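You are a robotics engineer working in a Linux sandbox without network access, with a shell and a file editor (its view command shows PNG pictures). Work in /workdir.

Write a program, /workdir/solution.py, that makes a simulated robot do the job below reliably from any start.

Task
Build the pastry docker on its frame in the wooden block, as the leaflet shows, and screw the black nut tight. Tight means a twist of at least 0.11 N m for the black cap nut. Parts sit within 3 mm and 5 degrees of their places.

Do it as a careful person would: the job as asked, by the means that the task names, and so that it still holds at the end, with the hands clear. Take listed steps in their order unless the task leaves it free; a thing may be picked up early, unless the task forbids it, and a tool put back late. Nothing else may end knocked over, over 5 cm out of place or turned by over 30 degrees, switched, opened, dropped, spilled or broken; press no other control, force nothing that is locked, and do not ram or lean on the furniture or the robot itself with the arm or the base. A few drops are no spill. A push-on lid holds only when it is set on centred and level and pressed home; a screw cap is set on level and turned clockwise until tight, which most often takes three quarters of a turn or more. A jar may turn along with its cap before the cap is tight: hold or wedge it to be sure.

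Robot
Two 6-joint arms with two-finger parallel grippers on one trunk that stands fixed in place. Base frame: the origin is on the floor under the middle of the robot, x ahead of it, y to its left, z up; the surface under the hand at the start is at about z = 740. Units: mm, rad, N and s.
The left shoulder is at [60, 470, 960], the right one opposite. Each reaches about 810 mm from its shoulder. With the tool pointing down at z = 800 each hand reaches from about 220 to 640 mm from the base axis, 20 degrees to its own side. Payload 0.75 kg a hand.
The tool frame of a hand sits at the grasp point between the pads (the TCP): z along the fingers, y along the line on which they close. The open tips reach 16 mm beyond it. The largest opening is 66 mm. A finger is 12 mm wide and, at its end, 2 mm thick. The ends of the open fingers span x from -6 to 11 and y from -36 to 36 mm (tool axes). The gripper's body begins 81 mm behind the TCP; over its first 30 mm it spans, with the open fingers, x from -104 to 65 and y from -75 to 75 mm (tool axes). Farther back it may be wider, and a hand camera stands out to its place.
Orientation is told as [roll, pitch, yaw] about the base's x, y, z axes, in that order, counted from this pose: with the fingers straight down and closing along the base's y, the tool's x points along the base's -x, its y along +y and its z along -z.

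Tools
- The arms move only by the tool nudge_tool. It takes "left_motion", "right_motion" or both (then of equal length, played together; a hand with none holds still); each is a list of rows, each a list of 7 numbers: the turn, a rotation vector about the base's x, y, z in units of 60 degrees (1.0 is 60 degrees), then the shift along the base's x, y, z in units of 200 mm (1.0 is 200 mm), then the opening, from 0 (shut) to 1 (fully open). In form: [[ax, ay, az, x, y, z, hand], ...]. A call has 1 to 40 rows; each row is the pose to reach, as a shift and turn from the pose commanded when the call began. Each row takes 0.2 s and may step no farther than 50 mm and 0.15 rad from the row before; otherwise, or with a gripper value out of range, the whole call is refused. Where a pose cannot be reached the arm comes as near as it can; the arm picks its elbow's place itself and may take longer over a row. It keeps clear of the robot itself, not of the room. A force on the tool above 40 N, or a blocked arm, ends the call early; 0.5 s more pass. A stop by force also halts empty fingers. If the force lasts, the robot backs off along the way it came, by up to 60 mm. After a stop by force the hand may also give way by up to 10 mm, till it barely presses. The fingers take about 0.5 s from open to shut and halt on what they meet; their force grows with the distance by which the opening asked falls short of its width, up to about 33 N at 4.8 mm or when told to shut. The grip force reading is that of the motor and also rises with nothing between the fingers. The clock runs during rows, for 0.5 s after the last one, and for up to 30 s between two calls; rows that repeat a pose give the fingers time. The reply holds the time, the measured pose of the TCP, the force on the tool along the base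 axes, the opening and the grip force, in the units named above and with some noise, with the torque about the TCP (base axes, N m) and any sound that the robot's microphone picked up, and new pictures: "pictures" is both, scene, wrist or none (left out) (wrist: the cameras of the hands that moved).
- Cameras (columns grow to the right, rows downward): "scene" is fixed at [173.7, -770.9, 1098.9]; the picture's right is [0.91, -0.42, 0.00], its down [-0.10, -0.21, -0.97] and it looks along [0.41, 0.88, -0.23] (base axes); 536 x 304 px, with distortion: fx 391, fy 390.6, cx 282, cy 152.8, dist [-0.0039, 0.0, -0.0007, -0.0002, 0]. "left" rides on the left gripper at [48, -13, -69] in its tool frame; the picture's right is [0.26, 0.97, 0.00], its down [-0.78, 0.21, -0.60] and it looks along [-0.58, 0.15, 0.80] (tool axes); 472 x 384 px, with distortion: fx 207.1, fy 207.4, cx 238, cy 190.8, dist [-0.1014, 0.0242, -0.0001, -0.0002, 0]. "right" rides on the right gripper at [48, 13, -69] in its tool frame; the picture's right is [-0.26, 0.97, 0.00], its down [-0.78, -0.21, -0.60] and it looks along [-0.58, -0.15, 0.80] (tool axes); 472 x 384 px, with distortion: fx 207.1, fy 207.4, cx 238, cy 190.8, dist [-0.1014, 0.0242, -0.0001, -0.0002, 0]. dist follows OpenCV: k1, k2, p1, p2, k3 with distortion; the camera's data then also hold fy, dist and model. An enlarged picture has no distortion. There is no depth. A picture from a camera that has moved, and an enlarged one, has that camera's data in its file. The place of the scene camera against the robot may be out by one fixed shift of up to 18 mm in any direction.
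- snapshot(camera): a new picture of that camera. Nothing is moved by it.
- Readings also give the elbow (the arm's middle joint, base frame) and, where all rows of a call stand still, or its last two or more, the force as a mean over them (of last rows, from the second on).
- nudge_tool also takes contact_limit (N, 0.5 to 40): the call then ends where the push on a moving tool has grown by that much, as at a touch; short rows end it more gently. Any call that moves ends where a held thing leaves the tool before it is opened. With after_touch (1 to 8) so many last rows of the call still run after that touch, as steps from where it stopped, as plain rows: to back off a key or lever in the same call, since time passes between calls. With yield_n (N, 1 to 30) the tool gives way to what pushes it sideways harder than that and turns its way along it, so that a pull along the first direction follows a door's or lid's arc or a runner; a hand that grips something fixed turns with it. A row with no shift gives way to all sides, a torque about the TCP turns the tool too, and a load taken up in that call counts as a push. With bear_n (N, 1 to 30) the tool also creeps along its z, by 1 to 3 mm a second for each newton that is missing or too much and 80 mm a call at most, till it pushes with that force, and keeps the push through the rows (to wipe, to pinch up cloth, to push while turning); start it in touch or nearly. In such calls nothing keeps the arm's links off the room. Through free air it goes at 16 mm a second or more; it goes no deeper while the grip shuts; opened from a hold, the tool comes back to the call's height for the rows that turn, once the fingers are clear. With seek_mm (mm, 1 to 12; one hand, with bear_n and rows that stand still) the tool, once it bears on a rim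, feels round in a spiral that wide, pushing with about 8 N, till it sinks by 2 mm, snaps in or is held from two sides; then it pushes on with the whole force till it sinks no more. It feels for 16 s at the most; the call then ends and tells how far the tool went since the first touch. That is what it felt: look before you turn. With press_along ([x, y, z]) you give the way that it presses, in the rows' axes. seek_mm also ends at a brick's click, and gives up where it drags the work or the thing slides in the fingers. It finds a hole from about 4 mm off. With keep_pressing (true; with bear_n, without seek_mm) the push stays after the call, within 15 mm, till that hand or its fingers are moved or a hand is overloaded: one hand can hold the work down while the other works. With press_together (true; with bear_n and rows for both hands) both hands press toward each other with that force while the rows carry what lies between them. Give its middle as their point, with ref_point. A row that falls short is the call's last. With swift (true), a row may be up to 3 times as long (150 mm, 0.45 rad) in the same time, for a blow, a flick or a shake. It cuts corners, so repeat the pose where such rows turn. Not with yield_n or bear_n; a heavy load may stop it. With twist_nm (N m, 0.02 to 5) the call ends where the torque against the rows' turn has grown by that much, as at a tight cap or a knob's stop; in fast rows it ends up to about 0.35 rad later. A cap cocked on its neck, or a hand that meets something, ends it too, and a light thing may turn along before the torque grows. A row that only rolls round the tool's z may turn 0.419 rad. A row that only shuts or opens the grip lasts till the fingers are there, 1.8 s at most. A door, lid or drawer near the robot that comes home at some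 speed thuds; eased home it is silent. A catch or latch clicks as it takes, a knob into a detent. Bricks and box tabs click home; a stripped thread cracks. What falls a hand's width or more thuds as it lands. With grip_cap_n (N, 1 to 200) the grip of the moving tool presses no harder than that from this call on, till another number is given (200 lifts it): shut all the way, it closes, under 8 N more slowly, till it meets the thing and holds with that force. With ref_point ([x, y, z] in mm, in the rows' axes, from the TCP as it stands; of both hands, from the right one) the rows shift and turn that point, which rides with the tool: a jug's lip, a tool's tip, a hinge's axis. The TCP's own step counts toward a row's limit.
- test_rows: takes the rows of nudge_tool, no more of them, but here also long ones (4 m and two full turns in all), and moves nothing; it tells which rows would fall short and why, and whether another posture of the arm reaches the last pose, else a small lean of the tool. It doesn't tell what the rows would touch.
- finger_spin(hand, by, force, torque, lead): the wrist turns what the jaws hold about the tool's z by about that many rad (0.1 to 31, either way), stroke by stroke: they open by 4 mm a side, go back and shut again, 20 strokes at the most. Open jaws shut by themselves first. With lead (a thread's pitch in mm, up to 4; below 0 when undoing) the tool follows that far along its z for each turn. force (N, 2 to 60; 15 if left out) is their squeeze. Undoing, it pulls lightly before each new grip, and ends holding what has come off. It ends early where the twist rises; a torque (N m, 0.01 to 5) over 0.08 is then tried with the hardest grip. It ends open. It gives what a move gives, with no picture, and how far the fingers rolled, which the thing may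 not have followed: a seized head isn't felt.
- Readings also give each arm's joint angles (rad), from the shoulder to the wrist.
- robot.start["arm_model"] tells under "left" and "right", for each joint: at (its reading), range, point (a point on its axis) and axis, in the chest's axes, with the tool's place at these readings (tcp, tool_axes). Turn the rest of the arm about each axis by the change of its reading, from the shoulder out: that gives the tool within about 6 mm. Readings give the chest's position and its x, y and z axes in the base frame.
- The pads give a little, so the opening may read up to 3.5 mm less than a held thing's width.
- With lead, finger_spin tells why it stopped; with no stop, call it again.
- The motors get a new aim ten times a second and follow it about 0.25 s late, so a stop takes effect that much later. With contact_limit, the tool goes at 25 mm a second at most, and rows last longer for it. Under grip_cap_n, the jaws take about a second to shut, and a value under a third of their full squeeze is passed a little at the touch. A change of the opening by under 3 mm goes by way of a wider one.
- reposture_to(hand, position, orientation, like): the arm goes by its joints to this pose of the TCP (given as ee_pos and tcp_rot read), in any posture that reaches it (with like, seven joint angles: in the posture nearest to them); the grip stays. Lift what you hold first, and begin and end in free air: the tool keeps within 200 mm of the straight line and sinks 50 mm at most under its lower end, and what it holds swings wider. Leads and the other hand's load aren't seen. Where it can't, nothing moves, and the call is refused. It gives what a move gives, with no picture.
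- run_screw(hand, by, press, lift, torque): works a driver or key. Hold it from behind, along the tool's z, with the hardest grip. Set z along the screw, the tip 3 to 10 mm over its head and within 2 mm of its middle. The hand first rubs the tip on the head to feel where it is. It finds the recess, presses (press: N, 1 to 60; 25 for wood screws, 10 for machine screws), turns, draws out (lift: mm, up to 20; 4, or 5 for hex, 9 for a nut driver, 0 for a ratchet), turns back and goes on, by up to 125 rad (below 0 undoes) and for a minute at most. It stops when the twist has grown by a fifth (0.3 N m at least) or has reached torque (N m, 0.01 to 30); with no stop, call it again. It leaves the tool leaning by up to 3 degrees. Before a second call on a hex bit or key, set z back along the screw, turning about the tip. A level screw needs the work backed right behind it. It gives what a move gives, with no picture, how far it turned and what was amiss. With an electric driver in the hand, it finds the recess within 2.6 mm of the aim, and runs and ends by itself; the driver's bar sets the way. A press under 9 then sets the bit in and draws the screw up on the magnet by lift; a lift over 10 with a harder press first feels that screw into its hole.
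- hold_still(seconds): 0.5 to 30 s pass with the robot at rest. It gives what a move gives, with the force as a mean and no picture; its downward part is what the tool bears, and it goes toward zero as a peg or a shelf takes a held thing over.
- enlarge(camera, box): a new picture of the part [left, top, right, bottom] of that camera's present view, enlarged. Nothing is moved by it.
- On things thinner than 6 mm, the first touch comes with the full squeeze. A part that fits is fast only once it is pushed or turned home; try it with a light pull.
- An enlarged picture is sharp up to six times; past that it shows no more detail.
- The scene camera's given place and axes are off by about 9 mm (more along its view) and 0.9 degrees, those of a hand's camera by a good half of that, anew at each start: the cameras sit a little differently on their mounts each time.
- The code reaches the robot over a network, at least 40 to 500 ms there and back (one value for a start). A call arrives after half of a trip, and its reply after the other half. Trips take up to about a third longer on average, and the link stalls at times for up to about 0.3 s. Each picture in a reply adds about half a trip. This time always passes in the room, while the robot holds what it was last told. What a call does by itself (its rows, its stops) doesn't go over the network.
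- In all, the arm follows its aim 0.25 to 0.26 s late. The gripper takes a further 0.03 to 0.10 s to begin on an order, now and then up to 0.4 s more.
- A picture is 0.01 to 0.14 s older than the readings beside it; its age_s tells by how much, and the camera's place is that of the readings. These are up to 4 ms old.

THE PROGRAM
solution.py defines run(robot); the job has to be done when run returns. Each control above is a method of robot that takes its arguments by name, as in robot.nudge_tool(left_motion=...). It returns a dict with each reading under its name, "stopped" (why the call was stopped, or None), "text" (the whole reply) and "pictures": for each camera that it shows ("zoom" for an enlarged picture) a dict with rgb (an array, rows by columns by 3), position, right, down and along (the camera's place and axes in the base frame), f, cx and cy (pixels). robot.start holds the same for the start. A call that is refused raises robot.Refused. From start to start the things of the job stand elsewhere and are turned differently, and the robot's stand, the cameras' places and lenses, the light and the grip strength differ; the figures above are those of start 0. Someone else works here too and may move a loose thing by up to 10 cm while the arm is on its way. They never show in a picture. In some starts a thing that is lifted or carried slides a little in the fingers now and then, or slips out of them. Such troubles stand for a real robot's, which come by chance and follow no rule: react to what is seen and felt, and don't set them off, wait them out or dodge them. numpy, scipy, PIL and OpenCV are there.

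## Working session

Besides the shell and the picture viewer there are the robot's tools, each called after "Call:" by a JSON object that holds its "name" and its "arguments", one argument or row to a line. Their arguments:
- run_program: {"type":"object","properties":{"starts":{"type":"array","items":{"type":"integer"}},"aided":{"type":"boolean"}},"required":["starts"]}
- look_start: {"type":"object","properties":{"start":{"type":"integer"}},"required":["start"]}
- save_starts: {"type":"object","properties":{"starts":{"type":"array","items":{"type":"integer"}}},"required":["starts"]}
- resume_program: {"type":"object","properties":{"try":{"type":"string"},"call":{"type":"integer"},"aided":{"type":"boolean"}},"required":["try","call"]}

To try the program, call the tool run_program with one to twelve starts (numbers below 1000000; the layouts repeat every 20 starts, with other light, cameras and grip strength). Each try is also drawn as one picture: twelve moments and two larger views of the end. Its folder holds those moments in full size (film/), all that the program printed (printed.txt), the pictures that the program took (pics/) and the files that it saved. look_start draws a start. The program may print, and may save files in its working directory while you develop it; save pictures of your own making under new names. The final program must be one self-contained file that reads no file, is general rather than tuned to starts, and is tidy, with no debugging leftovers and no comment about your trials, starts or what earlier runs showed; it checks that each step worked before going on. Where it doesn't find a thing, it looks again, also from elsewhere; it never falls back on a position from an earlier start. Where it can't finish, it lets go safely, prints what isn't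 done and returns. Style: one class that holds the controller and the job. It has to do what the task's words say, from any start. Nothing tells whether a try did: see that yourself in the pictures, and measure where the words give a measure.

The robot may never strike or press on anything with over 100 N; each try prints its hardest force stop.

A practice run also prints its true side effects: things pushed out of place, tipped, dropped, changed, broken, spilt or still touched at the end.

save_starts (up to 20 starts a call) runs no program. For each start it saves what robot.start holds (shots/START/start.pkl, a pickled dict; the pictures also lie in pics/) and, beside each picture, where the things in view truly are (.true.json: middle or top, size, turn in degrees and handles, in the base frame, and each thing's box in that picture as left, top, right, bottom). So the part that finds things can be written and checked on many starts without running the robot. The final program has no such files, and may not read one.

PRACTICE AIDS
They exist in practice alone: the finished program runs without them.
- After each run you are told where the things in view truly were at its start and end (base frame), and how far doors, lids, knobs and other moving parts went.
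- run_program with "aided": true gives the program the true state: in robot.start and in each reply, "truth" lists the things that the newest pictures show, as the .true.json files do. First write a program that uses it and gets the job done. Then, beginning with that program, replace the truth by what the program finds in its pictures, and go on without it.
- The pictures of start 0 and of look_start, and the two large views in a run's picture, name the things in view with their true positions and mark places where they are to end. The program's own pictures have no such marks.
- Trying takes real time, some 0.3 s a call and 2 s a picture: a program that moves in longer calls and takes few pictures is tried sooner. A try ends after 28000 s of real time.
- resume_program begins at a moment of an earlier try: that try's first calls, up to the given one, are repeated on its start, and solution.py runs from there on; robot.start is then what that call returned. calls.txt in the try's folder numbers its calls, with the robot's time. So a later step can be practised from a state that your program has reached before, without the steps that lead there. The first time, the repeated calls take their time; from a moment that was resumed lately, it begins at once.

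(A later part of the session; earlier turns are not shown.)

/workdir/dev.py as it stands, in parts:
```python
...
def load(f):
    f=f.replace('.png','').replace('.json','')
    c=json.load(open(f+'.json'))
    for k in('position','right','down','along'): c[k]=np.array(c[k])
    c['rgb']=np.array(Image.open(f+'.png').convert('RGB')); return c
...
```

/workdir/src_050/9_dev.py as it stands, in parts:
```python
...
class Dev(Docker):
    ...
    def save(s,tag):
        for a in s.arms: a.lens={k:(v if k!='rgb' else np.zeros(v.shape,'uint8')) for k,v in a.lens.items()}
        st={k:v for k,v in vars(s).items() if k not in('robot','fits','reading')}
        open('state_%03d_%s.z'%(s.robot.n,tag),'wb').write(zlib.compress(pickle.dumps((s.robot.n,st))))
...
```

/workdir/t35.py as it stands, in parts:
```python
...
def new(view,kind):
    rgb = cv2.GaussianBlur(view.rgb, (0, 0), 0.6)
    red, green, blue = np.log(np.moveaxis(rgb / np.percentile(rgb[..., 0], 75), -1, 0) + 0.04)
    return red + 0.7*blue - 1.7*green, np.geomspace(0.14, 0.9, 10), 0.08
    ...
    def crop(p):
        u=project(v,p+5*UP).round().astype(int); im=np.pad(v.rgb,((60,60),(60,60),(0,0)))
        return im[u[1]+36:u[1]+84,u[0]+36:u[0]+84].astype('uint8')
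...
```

Call:
{"name": "run_program", "arguments": {
  "starts": [112,113,114,115,116,117,118,119,120,121,122,123]
}}

```text
start 112: the program ran to its end; ended at 727 s after 442 calls; force stops 0; side effects: none; picture: runs/050_start112/film.png
truly, at the start (base frame, mm): spiked wheel middle [508.0, 210.0, 754.0], turned -90.0 degrees; red spacer middle [625.0, -179.0, 754.0], turned -88.0 degrees; spiked wheel middle [510.0, -193.0, 754.0], turned -76.0 degrees; red spacer middle [621.0, 205.0, 754.0], turned -90.0 degrees; spiked wheel middle [616.0, 292.0, 754.0], turned -70.0 degrees; red spacer middle [509.0, -281.0, 754.0], turned -88.0 degrees; spiked wheel middle [618.0, -269.0, 754.0], turned -81.0 degrees; black cap nut middle [511.0, 298.0, 757.0], turned -90.0 degrees; docker frame middle [536.0, -13.0, 817.0], turned -90.0 degrees; wooden assembly block middle [536.0, 0.0, 783.0], turned -90.0 degrees; yellow cutting board middle [567.0, -231.0, 744.0], turned -88.0 degrees
truly, at the end (base frame, mm): spiked wheel middle [538.0, 64.0, 789.0], turned -121.0 degrees; red spacer middle [540.0, 63.0, 839.0], turned -120.0 degrees; spiked wheel middle [539.0, 63.0, 829.0], turned -60.0 degrees; spiked wheel middle [538.0, 63.0, 809.0], turned -120.0 degrees; red spacer middle [539.0, 63.0, 819.0], turned -60.0 degrees; spiked wheel middle [540.0, 64.0, 849.0], turned -30.0 degrees; black cap nut middle [540.0, 64.0, 864.0], turned -96.0 degrees; yellow cutting board middle [566.0, 250.0, 744.0], turned -90.0 degrees; yellow cutting board middle [567.0, -231.0, 744.0], turned -88.0 degrees; docker frame middle [537.0, -15.0, 817.0], turned -91.0 degrees
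The nut bears a twist of 0.21 N m.
The docker is built and its nut is tight.

start 113: the program ran to its end; ended at 900 s after 444 calls; force stops 0; side effects: none; picture: runs/050_start113/film.png
truly, at the start (base frame, mm): spiked wheel middle [508.0, 210.0, 754.0], turned -90.0 degrees; red spacer middle [626.0, -200.0, 754.0], turned -90.0 degrees; spiked wheel middle [511.0, -210.0, 754.0], turned -78.0 degrees; red spacer middle [621.0, 205.0, 754.0], turned -90.0 degrees; spiked wheel middle [616.0, 292.0, 754.0], turned -70.0 degrees; red spacer middle [506.0, -298.0, 754.0], turned -90.0 degrees; spiked wheel middle [616.0, -290.0, 754.0], turned -83.0 degrees; black cap nut middle [511.0, 298.0, 757.0], turned -90.0 degrees; docker frame middle [536.0, -13.0, 817.0], turned -90.0 degrees; wooden assembly block middle [536.0, 0.0, 783.0], turned -90.0 degrees; yellow cutting board middle [566.0, -250.0, 744.0], turned -90.0 degrees
truly, at the end (base frame, mm): spiked wheel middle [541.0, 59.0, 789.0], turned -125.0 degrees; red spacer middle [542.0, 58.0, 839.0], turned -62.0 degrees; spiked wheel middle [542.0, 59.0, 829.0], turned -62.0 degrees; red spacer middle [541.0, 59.0, 799.0], turned -138.0 degrees; spiked wheel middle [542.0, 58.0, 809.0], turned -123.0 degrees; red spacer middle [542.0, 58.0, 819.0], turned -56.0 degrees; spiked wheel middle [543.0, 58.0, 849.0], turned -33.0 degrees; black cap nut middle [543.0, 59.0, 864.0], turned -97.0 degrees; yellow cutting board middle [566.0, 250.0, 744.0], turned -90.0 degrees; yellow cutting board middle [566.0, -250.0, 744.0], turned -90.0 degrees; docker frame middle [537.0, -20.0, 817.0], turned -93.0 degrees; wooden assembly block middle [538.0, -7.0, 783.0], turned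 -92.0 degrees
The nut bears a twist of 0.21 N m.
The docker is built and its nut is tight.

start 114: the program ran to its end; ended at 696 s after 425 calls; force stops 0; side effects: none; picture: runs/050_start114/film.png
truly, at the start (base frame, mm): spiked wheel middle [508.0, 210.0, 754.0], turned -90.0 degrees; red spacer middle [626.0, -200.0, 754.0], turned -90.0 degrees; spiked wheel middle [511.0, -210.0, 754.0], turned -78.0 degrees; red spacer middle [621.0, 205.0, 754.0], turned -90.0 degrees; spiked wheel middle [616.0, 292.0, 754.0], turned -70.0 degrees; red spacer middle [506.0, -298.0, 754.0], turned -90.0 degrees; spiked wheel middle [616.0, -290.0, 754.0], turned -83.0 degrees; black cap nut middle [511.0, 298.0, 757.0], turned -90.0 degrees; docker frame middle [536.0, -13.0, 817.0], turned -90.0 degrees; wooden assembly block middle [536.0, 0.0, 783.0], turned -90.0 degrees; yellow cutting board middle [566.0, -250.0, 744.0], turned -90.0 degrees
truly, at the end (base frame, mm): spiked wheel middle [537.0, 66.0, 789.0], turned -119.0 degrees; red spacer middle [537.0, 65.0, 839.0], turned -61.0 degrees; spiked wheel middle [537.0, 65.0, 829.0], turned -60.0 degrees; red spacer middle [537.0, 65.0, 799.0], turned -125.0 degrees; spiked wheel middle [537.0, 65.0, 809.0], turned -119.0 degrees; red spacer middle [537.0, 65.0, 819.0], turned -56.0 degrees; spiked wheel middle [537.0, 65.0, 849.0], turned -31.0 degrees; black cap nut middle [537.0, 65.0, 864.0], turned -95.0 degrees; yellow cutting board middle [566.0, -250.0, 744.0], turned -90.0 degrees; yellow cutting board middle [566.0, 250.0, 744.0], turned -90.0 degrees; docker frame middle [536.0, -13.0, 817.0], turned -91.0 degrees; wooden assembly block middle [537.0, 0.0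, 783.0], turned -90.0 degrees
The nut bears a twist of 0.18 N m.
The docker is built and its nut is tight.

start 115: the program ran to its end; ended at 812 s after 452 calls; force stops 0; side effects: none; picture: runs/050_start115/film.png
truly, at the start (base frame, mm): spiked wheel middle [510.0, 215.0, 754.0], turned -96.0 degrees; red spacer middle [626.0, -200.0, 754.0], turned -90.0 degrees; spiked wheel middle [511.0, -210.0, 754.0], turned -78.0 degrees; red spacer middle [622.0, 198.0, 754.0], turned -96.0 degrees; spiked wheel middle [625.0, 285.0, 754.0], turned -76.0 degrees; red spacer middle [506.0, -298.0, 754.0], turned -90.0 degrees; spiked wheel middle [616.0, -290.0, 754.0], turned -83.0 degrees; black cap nut middle [521.0, 302.0, 757.0], turned -96.0 degrees; docker frame middle [536.0, -13.0, 817.0], turned -90.0 degrees; wooden assembly block middle [536.0, 0.0, 783.0], turned -90.0 degrees; yellow cutting board middle [571.0, 249.0, 744.0], turned -96.0 degrees; yellow cutting board middle [566.0, -250.0, 744.0], turned -90.0 degrees
truly, at the end (base frame, mm): spiked wheel middle [540.0, 62.0, 849.0], turned -122.0 degrees; red spacer middle [540.0, 62.0, 839.0], turned -85.0 degrees; spiked wheel middle [539.0, 62.0, 809.0], turned -32.0 degrees; red spacer middle [539.0, 62.0, 799.0], turned -135.0 degrees; spiked wheel middle [540.0, 62.0, 789.0], turned -121.0 degrees; red spacer middle [539.0, 62.0, 819.0], turned -32.0 degrees; spiked wheel middle [539.0, 62.0, 829.0], turned -32.0 degrees; black cap nut middle [540.0, 62.0, 864.0], turned -101.0 degrees; yellow cutting board middle [566.0, -250.0, 744.0], turned -90.0 degrees; yellow cutting board middle [571.0, 249.0, 744.0], turned -96.0 degrees; docker frame middle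 [537.0, -16.0, 817.0], turned -92.0 degrees; wooden assembly block middle [538.0, -3.0, 783.0], turned -91.0 degrees
The nut bears a twist of 0.22 N m.
The docker is built and its nut is tight.

start 116: the program ran to its end; ended at 714 s after 427 calls; force stops 0; side effects: none; picture: runs/050_start116/film.png
truly, at the start (base frame, mm): spiked wheel middle [508.0, 210.0, 754.0], turned -90.0 degrees; red spacer middle [635.0, -202.0, 754.0], turned -94.0 degrees; spiked wheel middle [520.0, -205.0, 754.0], turned -82.0 degrees; red spacer middle [621.0, 205.0, 754.0], turned -90.0 degrees; spiked wheel middle [616.0, 292.0, 754.0], turned -70.0 degrees; red spacer middle [509.0, -292.0, 754.0], turned -94.0 degrees; spiked wheel middle [619.0, -292.0, 754.0], turned -87.0 degrees; black cap nut middle [511.0, 298.0, 757.0], turned -90.0 degrees; docker frame middle [536.0, -13.0, 817.0], turned -90.0 degrees; wooden assembly block middle [536.0, 0.0, 783.0], turned -90.0 degrees; yellow cutting board middle [566.0, 250.0, 744.0], turned -90.0 degrees; yellow cutting board middle [572.0, -248.0, 744.0], turned -94.0 degrees
truly, at the end (base frame, mm): spiked wheel middle [538.0, 63.0, 789.0], turned -121.0 degrees; red spacer middle [538.0, 63.0, 839.0], turned -63.0 degrees; spiked wheel middle [538.0, 63.0, 829.0], turned -61.0 degrees; red spacer middle [538.0, 63.0, 799.0], turned -126.0 degrees; spiked wheel middle [538.0, 63.0, 809.0], turned -121.0 degrees; red spacer middle [538.0, 63.0, 819.0], turned -61.0 degrees; spiked wheel middle [538.0, 63.0, 849.0], turned -33.0 degrees; black cap nut middle [539.0, 63.0, 864.0], turned -96.0 degrees; yellow cutting board middle [566.0, 250.0, 744.0], turned -90.0 degrees; yellow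 cutting board middle [572.0, -248.0, 744.0], turned -94.0 degrees; docker frame middle [536.0, -16.0, 817.0], turned -92.0 degrees; wooden assembly block middle [536.0, -3.0, 783.0], turned -91.0 degrees
The nut bears a twist of 0.24 N m.
The docker is built and its nut is tight.

start 117: the program ran to its end; ended at 728 s after 435 calls; force stops 0; side effects: none; picture: runs/050_start117/film.png
truly, at the start (base frame, mm): spiked wheel middle [508.0, 210.0, 754.0], turned -90.0 degrees; red spacer middle [629.0, -202.0, 754.0], turned -88.0 degrees; spiked wheel middle [515.0, -216.0, 754.0], turned -76.0 degrees; red spacer middle [621.0, 205.0, 754.0], turned -90.0 degrees; spiked wheel middle [616.0, 292.0, 754.0], turned -70.0 degrees; red spacer middle [513.0, -304.0, 754.0], turned -88.0 degrees; spiked wheel middle [622.0, -293.0, 754.0], turned -81.0 degrees; black cap nut middle [511.0, 298.0, 757.0], turned -90.0 degrees; docker frame middle [536.0, -13.0, 817.0], turned -90.0 degrees; yellow cutting board middle [566.0, 250.0, 744.0], turned -90.0 degrees; wooden assembly block middle [536.0, 0.0, 783.0], turned -90.0 degrees; yellow cutting board middle [571.0, -254.0, 744.0], turned -88.0 degrees
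truly, at the end (base frame, mm): spiked wheel middle [540.0, 61.0, 789.0], turned -122.0 degrees; spiked wheel middle [541.0, 61.0, 829.0], turned -61.0 degrees; spiked wheel middle [541.0, 62.0, 849.0], turned -31.0 degrees; black cap nut middle [541.0, 62.0, 864.0], turned -97.0 degrees; yellow cutting board middle [566.0, 250.0, 744.0], turned -90.0 degrees; yellow cutting board middle [571.0, -254.0, 744.0], turned -88.0 degrees; docker frame middle [537.0, -17.0, 817.0], turned -93.0 degrees; wooden assembly block middle [537.0, -3.0, 783.0], turned -92.0 degrees
The nut bears a twist of 0.23 N m.
The docker is built and its nut is tight.

start 118: the program ran to its end; ended at 718 s after 425 calls; force stops 0; side effects: none; picture: runs/050_start118/film.png
truly, at the start (base frame, mm): spiked wheel middle [508.0, 210.0, 754.0], turned -94.0 degrees; red spacer middle [625.0, -179.0, 754.0], turned -86.0 degrees; spiked wheel middle [511.0, -196.0, 754.0], turned -74.0 degrees; red spacer middle [620.0, 198.0, 754.0], turned -94.0 degrees; spiked wheel middle [621.0, 285.0, 754.0], turned -74.0 degrees; red spacer middle [511.0, -284.0, 754.0], turned -86.0 degrees; spiked wheel middle [621.0, -270.0, 754.0], turned -79.0 degrees; black cap nut middle [516.0, 297.0, 757.0], turned -94.0 degrees; docker frame middle [536.0, -13.0, 817.0], turned -90.0 degrees; wooden assembly block middle [536.0, 0.0, 783.0], turned -90.0 degrees; yellow cutting board middle [568.0, -233.0, 744.0], turned -86.0 degrees; yellow cutting board middle [568.0, 246.0, 744.0], turned -94.0 degrees
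truly, at the end (base frame, mm): spiked wheel middle [538.0, 62.0, 789.0], turned -121.0 degrees; red spacer middle [538.0, 62.0, 839.0], turned -119.0 degrees; spiked wheel middle [538.0, 62.0, 829.0], turned -91.0 degrees; spiked wheel middle [538.0, 62.0, 809.0], turned -121.0 degrees; red spacer middle [538.0, 62.0, 819.0], turned -56.0 degrees; spiked wheel middle [538.0, 62.0, 849.0], turned -31.0 degrees; black cap nut middle [539.0, 62.0, 864.0], turned -99.0 degrees; yellow cutting board middle [568.0, 246.0, 744.0], turned -94.0 degrees; yellow cutting board middle [568.0, -231.0, 744.0], turned -86.0 degrees; docker frame middle [537.0, -16.0, 817.0], turned -91.0 degrees
The nut bears a twist of 0.21 N m.
The docker is built and its nut is tight.

start 119: the program ran to its end; ended at 799 s after 436 calls; force stops 0; side effects: none; picture: runs/050_start119/film.png
truly, at the start (base frame, mm): spiked wheel middle [508.0, 202.0, 754.0], turned -91.0 degrees; red spacer middle [626.0, -200.0, 754.0], turned -90.0 degrees; spiked wheel middle [511.0, -210.0, 754.0], turned -78.0 degrees; red spacer middle [621.0, 196.0, 754.0], turned -91.0 degrees; spiked wheel middle [617.0, 283.0, 754.0], turned -71.0 degrees; red spacer middle [506.0, -298.0, 754.0], turned -90.0 degrees; spiked wheel middle [616.0, -290.0, 754.0], turned -83.0 degrees; black cap nut middle [512.0, 290.0, 757.0], turned -91.0 degrees; docker frame middle [536.0, -13.0, 817.0], turned -90.0 degrees; yellow cutting board middle [566.0, -250.0, 744.0], turned -90.0 degrees; wooden assembly block middle [536.0, 0.0, 783.0], turned -90.0 degrees; yellow cutting board middle [567.0, 241.0, 744.0], turned -91.0 degrees
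truly, at the end (base frame, mm): red spacer middle [541.0, 62.0, 839.0], turned -63.0 degrees; spiked wheel middle [540.0, 63.0, 829.0], turned -91.0 degrees; spiked wheel middle [541.0, 62.0, 849.0], turned -33.0 degrees; black cap nut middle [541.0, 63.0, 864.0], turned -95.0 degrees; yellow cutting board middle [566.0, -250.0, 744.0], turned -90.0 degrees; yellow cutting board middle [567.0, 241.0, 744.0], turned -91.0 degrees; docker frame middle [537.0, -16.0, 817.0], turned -93.0 degrees; wooden assembly block middle [538.0, -3.0, 783.0], turned -92.0 degrees
The nut bears a twist of 0.27 N m.
The docker is built and its nut is tight.

start 120: the program ran to its end; ended at 753 s after 427 calls; force stops 0; side effects: none; picture: runs/050_start120/film.png
truly, at the start (base frame, mm): spiked wheel middle [507.0, 216.0, 754.0], turned -91.0 degrees; red spacer middle [632.0, -216.0, 754.0], turned -93.0 degrees; spiked wheel middle [517.0, -220.0, 754.0], turned -81.0 degrees; red spacer middle [620.0, 209.0, 754.0], turned -91.0 degrees; spiked wheel middle [617.0, 296.0, 754.0], turned -71.0 degrees; red spacer middle [507.0, -308.0, 754.0], turned -93.0 degrees; spiked wheel middle [618.0, -305.0, 754.0], turned -86.0 degrees; black cap nut middle [512.0, 304.0, 757.0], turned -91.0 degrees; docker frame middle [536.0, -13.0, 817.0], turned -90.0 degrees; wooden assembly block middle [536.0, 0.0, 783.0], turned -90.0 degrees
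truly, at the end (base frame, mm): spiked wheel middle [536.0, 66.0, 789.0], turned -122.0 degrees; spiked wheel middle [537.0, 65.0, 829.0], turned -121.0 degrees; spiked wheel middle [537.0, 65.0, 809.0], turned -121.0 degrees; spiked wheel middle [537.0, 65.0, 849.0], turned -30.0 degrees; black cap nut middle [537.0, 65.0, 864.0], turned -99.0 degrees; yellow cutting board middle [565.0, 253.0, 744.0], turned -92.0 degrees; yellow cutting board middle [569.0, -263.0, 744.0], turned -93.0 degrees; docker frame middle [536.0, -13.0, 817.0], turned -91.0 degrees
The nut bears a twist of 0.24 N m.
The docker is built and its nut is tight.

start 121: the program ran to its end; ended at 724 s after 439 calls; force stops 0; side effects: none; picture: runs/050_start121/film.png
truly, at the start (base frame, mm): spiked wheel middle [508.0, 210.0, 754.0], turned -90.0 degrees; red spacer middle [644.0, -209.0, 754.0], turned -101.0 degrees; spiked wheel middle [529.0, -197.0, 754.0], turned -89.0 degrees; red spacer middle [621.0, 205.0, 754.0], turned -90.0 degrees; spiked wheel middle [616.0, 292.0, 754.0], turned -70.0 degrees; red spacer middle [508.0, -283.0, 754.0], turned -101.0 degrees; spiked wheel middle [617.0, -296.0, 754.0], turned -94.0 degrees; black cap nut middle [511.0, 298.0, 757.0], turned -90.0 degrees; docker frame middle [536.0, -13.0, 817.0], turned -90.0 degrees; wooden assembly block middle [536.0, 0.0, 783.0], turned -90.0 degrees; yellow cutting board middle [566.0, 250.0, 744.0], turned -90.0 degrees; yellow cutting board middle [576.0, -247.0, 744.0], turned -101.0 degrees
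truly, at the end (base frame, mm): spiked wheel middle [540.0, 59.0, 789.0], turned -122.0 degrees; red spacer middle [540.0, 60.0, 839.0], turned -71.0 degrees; spiked wheel middle [540.0, 59.0, 829.0], turned -120.0 degrees; red spacer middle [540.0, 59.0, 799.0], turned -128.0 degrees; spiked wheel middle [540.0, 59.0, 809.0], turned -122.0 degrees; red spacer middle [540.0, 59.0, 819.0], turned -73.0 degrees; spiked wheel middle [540.0, 59.0, 849.0], turned -60.0 degrees; black cap nut middle [541.0, 60.0, 864.0], turned -99.0 degrees; yellow cutting board middle [566.0, 249.0, 744.0], turned -90.0 degrees; yellow cutting board middle [575.0, -247.0, 744.0], turned -101.0 degrees; docker frame middle [536.0, -19.0, 817.0], turned -93.0 degrees
The nut bears a twist of 0.24 N m.
The docker is built and its nut is tight.

start 122: the program ran to its end; ended at 803 s after 457 calls; force stops 0; side effects: none; picture: runs/050_start122/film.png
truly, at the start (base frame, mm): spiked wheel middle [513.0, 200.0, 754.0], turned -91.0 degrees; red spacer middle [626.0, -200.0, 754.0], turned -90.0 degrees; spiked wheel middle [511.0, -210.0, 754.0], turned -78.0 degrees; red spacer middle [626.0, 192.0, 754.0], turned -91.0 degrees; spiked wheel middle [623.0, 280.0, 754.0], turned -71.0 degrees; red spacer middle [506.0, -298.0, 754.0], turned -90.0 degrees; spiked wheel middle [616.0, -290.0, 754.0], turned -83.0 degrees; black cap nut middle [518.0, 288.0, 757.0], turned -91.0 degrees; docker frame middle [536.0, -13.0, 817.0], turned -90.0 degrees; wooden assembly block middle [536.0, 0.0, 783.0], turned -90.0 degrees; yellow cutting board middle [572.0, 239.0, 744.0], turned -91.0 degrees; yellow cutting board middle [566.0, -250.0, 744.0], turned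 -90.0 degrees
truly, at the end (base frame, mm): spiked wheel middle [536.0, 65.0, 789.0], turned -121.0 degrees; spiked wheel middle [537.0, 65.0, 829.0], turned -122.0 degrees; red spacer middle [537.0, 66.0, 799.0], turned -127.0 degrees; spiked wheel middle [537.0, 66.0, 809.0], turned -122.0 degrees; red spacer middle [537.0, 65.0, 819.0], turned -51.0 degrees; spiked wheel middle [537.0, 65.0, 849.0], turned -32.0 degrees; black cap nut middle [537.0, 65.0, 864.0], turned -94.0 degrees; yellow cutting board middle [566.0, -248.0, 744.0], turned -90.0 degrees; yellow cutting board middle [570.0, 236.0, 744.0], turned -91.0 degrees; docker frame middle [536.0, -13.0, 817.0], turned -90.0 degrees; wooden assembly block middle [536.0, 0.0, 783.0], turned -90.0 degrees
The nut bears a twist of 0.17 N m.
The docker is built and its nut is tight.

start 123: the program ran to its end; ended at 782 s after 471 calls; force stops 0; side effects: none; picture: runs/050_start123/film.png
truly, at the start (base frame, mm): spiked wheel middle [508.0, 210.0, 754.0], turned -90.0 degrees; red spacer middle [648.0, -198.0, 754.0], turned -99.0 degrees; spiked wheel middle [533.0, -190.0, 754.0], turned -87.0 degrees; red spacer middle [621.0, 205.0, 754.0], turned -90.0 degrees; spiked wheel middle [616.0, 292.0, 754.0], turned -70.0 degrees; red spacer middle [515.0, -277.0, 754.0], turned -99.0 degrees; spiked wheel middle [625.0, -286.0, 754.0], turned -92.0 degrees; black cap nut middle [511.0, 298.0, 757.0], turned -90.0 degrees; docker frame middle [536.0, -13.0, 817.0], turned -90.0 degrees; wooden assembly block middle [536.0, 0.0, 783.0], turned -90.0 degrees; yellow cutting board middle [566.0, 250.0, 744.0], turned -90.0 degrees
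truly, at the end (base frame, mm): spiked wheel middle [538.0, 62.0, 789.0], turned -119.0 degrees; spiked wheel middle [538.0, 62.0, 829.0], turned -119.0 degrees; red spacer middle [538.0, 62.0, 799.0], turned -124.0 degrees; spiked wheel middle [538.0, 62.0, 809.0], turned -121.0 degrees; red spacer middle [538.0, 62.0, 819.0], turned -67.0 degrees; spiked wheel middle [538.0, 61.0, 849.0], turned -61.0 degrees; black cap nut middle [538.0, 61.0, 864.0], turned -96.0 degrees; yellow cutting board middle [566.0, 249.0, 744.0], turned -90.0 degrees; yellow cutting board middle [581.0, -238.0, 744.0], turned -99.0 degrees; docker frame middle [537.0, -17.0, 817.0], turned -91.0 degrees; wooden assembly block middle [537.0, -4.0, 783.0], turned -91.0 degrees
The nut bears a twist of 0.23 N m.
The docker is built and its nut is tight.
```

```bash
cd /workdir; for s in $(seq 112 123); do echo -n "$s: "; grep reposture runs/050_start$s/calls.txt | awk '$1>2{printf "%s ",$1}'; echo "of $(tail -1 runs/050_start$s/calls.txt | cut -d' ' -f1)"; done; ls runs/050_start119/film; python - <<'E'
import glob,re
for d in sorted(glob.glob('runs/028*')+glob.glob('runs/049*')):
    out=[];lv=0
    for l in open(d+'/log.txt'):
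        if 'LEVEL' in l: lv=int(l.split()[-1]); out.append('|%d'%lv)
        m=re.search(r'TRUE .*?\[(.*?)\]',l)
        if m:
            p=[float(x) for x in m[1].split(',')]
            if abs(p[0]-538)<12 and abs(p[1]-63)<12 and (p[2] in(789,799,809,819,829,839,849) or 'nut' in l and p[2]<873):
                s='%d,%d'%(p[0]-536,p[1]-65)
                if s not in out[-2:]: out.append(s)
    print(d[5:],' '.join(out))
E
```

```text
112: 430 of 442
113: 428 of 444
114: 414 of 425
115: 441 of 452
116: 412 of 427
117: 416 of 435
118: 415 of 425
119: 421 of 436
120: 417 of 427
121: 427 of 439
122: 194 443 of 457
123: 459 of 471
00_0s.png
01_41s.png
02_69s.png
03_104s.png
04_139s.png
05_195s.png
06_245s.png
07_347s.png
08_432s.png
09_592s.png
10_696s.png
11_799s.png
028_start0 
028_start10 
028_start14 
028_start3 
028_start4 
028_start8 
049_start100 1,0 |1 0,1 1,1 |2 1,2 |3 1,1 |4 2,0 1,0 1,2 |5 -3,2 -4,2 |6 -2,3 -3,3 |7 -2,2 -3,4 -3,2 -4,3 -4,2 -4,1 -4,0 -3,0 -2,0 -3,-1 -3,0 -2,-1 -3,-1 -3,-2 -4,-1 -2,-1 |8
049_start12 2,0 |1 1,-1 2,0 3,1 |2 3,0 5,2 |3 7,0 |4 6,1 5,2 5,1 6,1 7,0 |5 9,-1 8,-1 8,0 |6 7,1 7,0 8,0 |7 7,0 8,0 9,0 10,0 8,1 8,0 9,0 9,-1 8,1 7,0 8,0 9,0 |8
049_start17 0,1 |1 0,2 -1,2 1,3 |2 1,2 1,3 |3 5,3 |4 5,2 6,3 |5 5,4 4,3 6,3 |6 5,3 |7 6,3 5,3 4,3 4,2 4,1 6,1 7,0 6,-1 8,-1 7,-1 7,-2 9,-2 8,-3 9,-3 9,-4 8,-4 |8
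049_start5 3,0 |1 4,1 5,-1 |2 5,0 5,-1 |3 6,0 |4 6,-1 4,-1 |5 6,-1 4,0 3,0 2,-1 |6 3,-1 4,-1 5,-1 6,-1 |7 8,-2 8,-1 6,0 0,1 1,1 1,2 1,0 3,0 4,0 3,-1 5,-1 4,-1 6,-1 6,-2 7,-2 7,-3 6,-3 5,-3 6,-4 5,-4 8,-4 |8
049_start84 0,0 |1 1,0 0,0 0,1 |2 0,0 |3 2,0 |4 1,0 2,-1 1,-1 |5 4,0 |6 4,-1 7,-1 8,-1 8,0 7,0 6,0 8,0 |7 9,0 11,-1 10,0 5,0 7,0 6,0 8,-1 8,-2 7,-1 6,-1 5,-1 7,-3 6,-3 8,-3 7,-3 6,-3 5,-3 7,-3 |8
049_start86 -1,1 |1 0,1 -2,1 |2 -1,1 0,0 |3 -1,1 |4 0,0 -2,0 -1,1 |5 -2,1 -3,1 -1,1 |6 -2,1 -3,1 -1,1 -2,1 |7 -1,0 -1,1 0,1 1,0 2,0 3,0 1,0 0,0 0,-1 1,0 0,0 -1,-1 2,0 |8
```

```bash
cd /workdir; python - <<'E'
from PIL import Image, ImageDraw
import glob
S=list(range(112,124))
W=Image.new('RGB',(6*270,2*300))
for i,s in enumerate(S):
    im=Image.open(sorted(glob.glob('runs/050_start%d/film/*'%s))[-1]).convert('RGB'); k=im.size[0]/536
    c=im.crop([int(v*k) for v in (240,160,330,260)]).resize((270,300),Image.LANCZOS); ImageDraw.Draw(c).text((4,4),str(s),fill='lime')
    W.paste(c,(i%6*270,i//6*300))
W.save('m.png'); print(im.size)
E
sed -n 186,206p runs/050_start122/calls.txt | tr '\n' ';'
```

```text
(640, 400)
186 290.5 s nudge_tool;187 292.0 s nudge_tool;188 292.1 s enlarge;189 293.8 s nudge_tool;190 295.5 s nudge_tool;191 296.8 s nudge_tool;192 297.0 s enlarge;193 301.1 s nudge_tool;194 302.0 s reposture_to;195 303.5 s nudge_tool;196 304.8 s nudge_tool;197 305.0 s enlarge;198 307.3 s nudge_tool;199 307.5 s enlarge;200 307.8 s enlarge;201 311.3 s nudge_tool;202 311.4 s enlarge;203 311.8 s enlarge;204 315.6 s nudge_tool;205 315.7 s snapshot;206 319.4 s nudge_tool;
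```

View /workdir/m.png

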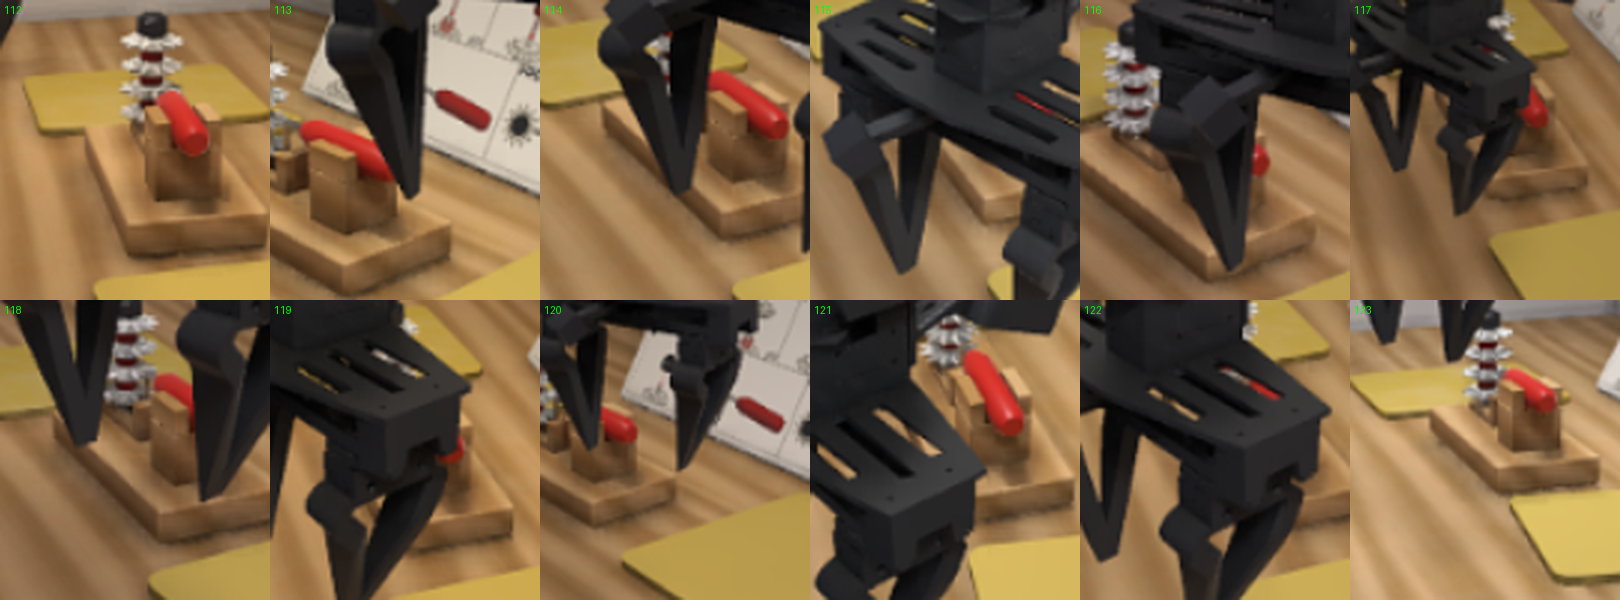

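```bash
cd /workdir; python - <<'E'
from PIL import Image, ImageDraw
import glob,json,numpy as np
T=[]
for s in (112,117,118,119,120,122,123):
    F=sorted(glob.glob('runs/050_start%d/pics/*.png'%s))
    k=max(i for i,f in enumerate(F) if f.endswith('left.png'))
    T.append(F[k+5])
F=sorted(glob.glob('runs/050_start122/pics/*.png'))
T+=[f for f in F if 183<=int(f.split('/')[-1][:3])<=204][:8]
W=Image.new('RGB',(5*330,3*268))
for i,f in enumerate(T):
    c=Image.open(f).convert('RGB').resize((330,268),Image.LANCZOS); ImageDraw.Draw(c).text((4,4),f[9:],fill='lime'); W.paste(c,(i%5*330,i//5*268))
W.save('m.png')
E
```

```text
(no output)
```

View /workdir/m.png

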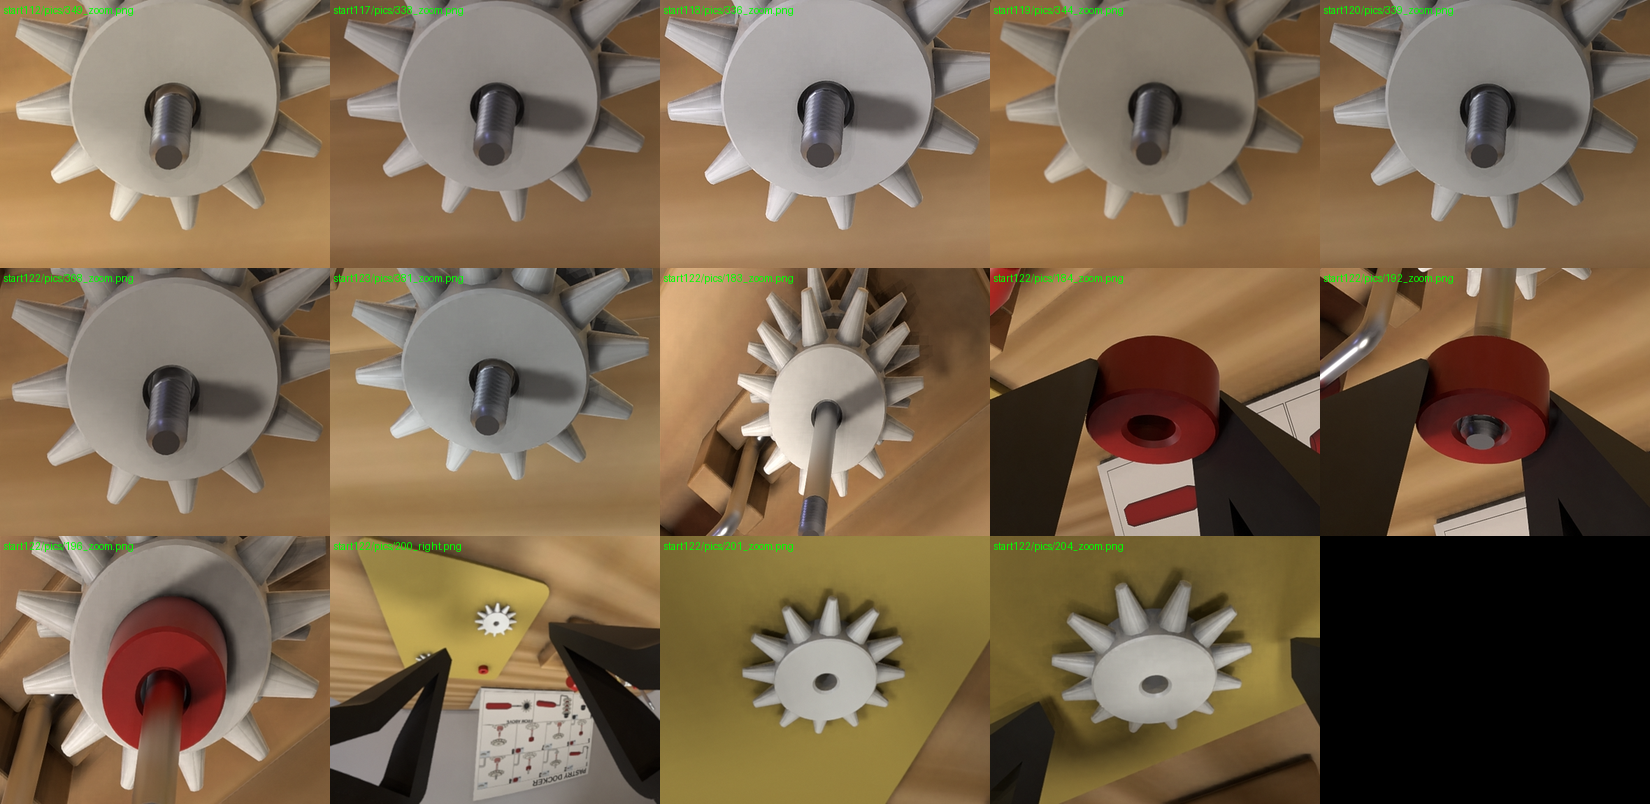

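```bash
cd /workdir; python - <<'E'
from PIL import Image, ImageDraw
import glob
d='runs/050_start122'
C=[l.split() for l in open(d+'/calls.txt')]; C=[int(c[0]) for c in C if c[-1] in('enlarge','snapshot')]
F=[f for f in sorted(glob.glob(d+'/pics/*.png')) if '/000_' not in f]; print(len(C),len(F))
T=[(n,f) for n,f in zip(C,F) if n>=192][:10]
W=Image.new('RGB',(5*330,2*268))
for i,(n,f) in enumerate(T):
    c=Image.open(f).convert('RGB').resize((330,268),Image.LANCZOS); ImageDraw.Draw(c).text((4,4),'%d %s'%(n,f[-13:]),fill='lime'); W.paste(c,(i%5*330,i//5*268))
W.save('m.png')
E
```

```text
149 149
```

View /workdir/m.png

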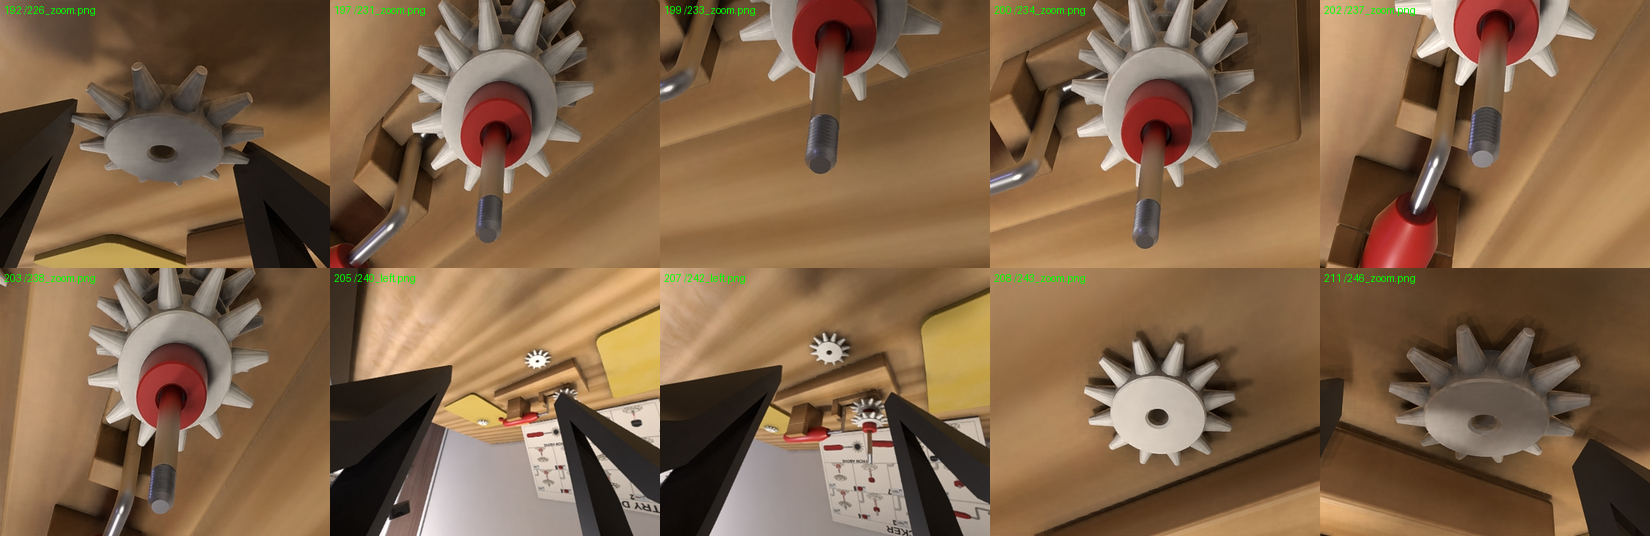

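```bash
cd /workdir; cp solution.py final_050.py; python - <<'E'
import glob,re,pickle,numpy as np
from scipy.spatial.transform import Rotation as R
for d in sorted(glob.glob('runs/049*')):
    L={e[0]:e for e in pickle.load(open(d+'/log.pkl','rb'))['log']}
    out=[];r0=None
    for l in open(d+'/log.txt'):
        m=re.match(r'\[(\d+) ',l)
        if 'TRUE black' in l: out.append('[yaw %s]'%l.split()[-1]); r0=None
        elif '] twist' in l:
            e=L[int(m[1])][3]; r=R.from_euler('xyz',e['left_tcp_rot'])
            if r0 is None: r0=R.from_euler('xyz',L[int(m[1])-1][3]['left_tcp_rot'])
            out.append('%.0f:%.2f'%(np.degrees((r*r0.inv()).as_rotvec()[2]),e['left_torque'][2]))
    print(d[5:],' '.join(out[-17:]))
E
diff solution.py cand_050.py && echo same
```

```text
049_start100 -100:0.04 [yaw 64.0] -100:0.07 [yaw -36.0] -100:0.10 [yaw -136.0] -100:0.09 [yaw 125.0] -100:0.05 [yaw 25.0] -100:0.07 [yaw -75.0] [yaw -91.0] -3:0.24 -6:0.19 -8:0.37 [yaw -99.0]
049_start12 -99:0.07 [yaw 67.0] -99:0.07 [yaw -33.0] -99:0.05 [yaw -133.0] -100:0.06 [yaw 128.0] -100:0.07 [yaw 28.0] -100:0.05 [yaw -73.0] [yaw -90.0] -3:0.22 -5:0.28 -8:0.35 [yaw -98.0]
049_start17 [yaw 63.0] -99:0.08 [yaw -37.0] -99:0.08 [yaw -136.0] -99:-0.02 [yaw 124.0] -99:0.10 [yaw 23.0] -99:0.09 [yaw -77.0] [yaw -89.0] -3:0.25 -6:0.23 -8:0.23 -11:0.36 [yaw -100.0]
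049_start5 -100:0.07 [yaw -35.0] -100:0.06 [yaw -135.0] -100:0.04 [yaw 128.0] -100:0.06 [yaw 28.0] -101:0.07 [yaw -73.0] [yaw -94.0] -3:0.16 -6:0.21 -9:0.12 -11:0.32 -14:0.38 [yaw -106.0]
049_start84 -101:0.03 [yaw 71.0] -101:0.05 [yaw -28.0] -101:0.06 [yaw -128.0] -101:0.05 [yaw 133.0] -101:0.06 [yaw 34.0] -101:0.06 [yaw -66.0] [yaw -95.0] -2:0.20 -5:0.22 -8:0.32 [yaw -100.0]
049_start86 [yaw 71.0] -101:0.05 [yaw -29.0] -101:0.08 [yaw -130.0] -101:0.02 [yaw 132.0] -101:0.09 [yaw 32.0] -101:0.04 [yaw -68.0] [yaw -86.0] -2:0.21 -5:0.21 -8:0.20 -11:0.32 [yaw -97.0]
same
```

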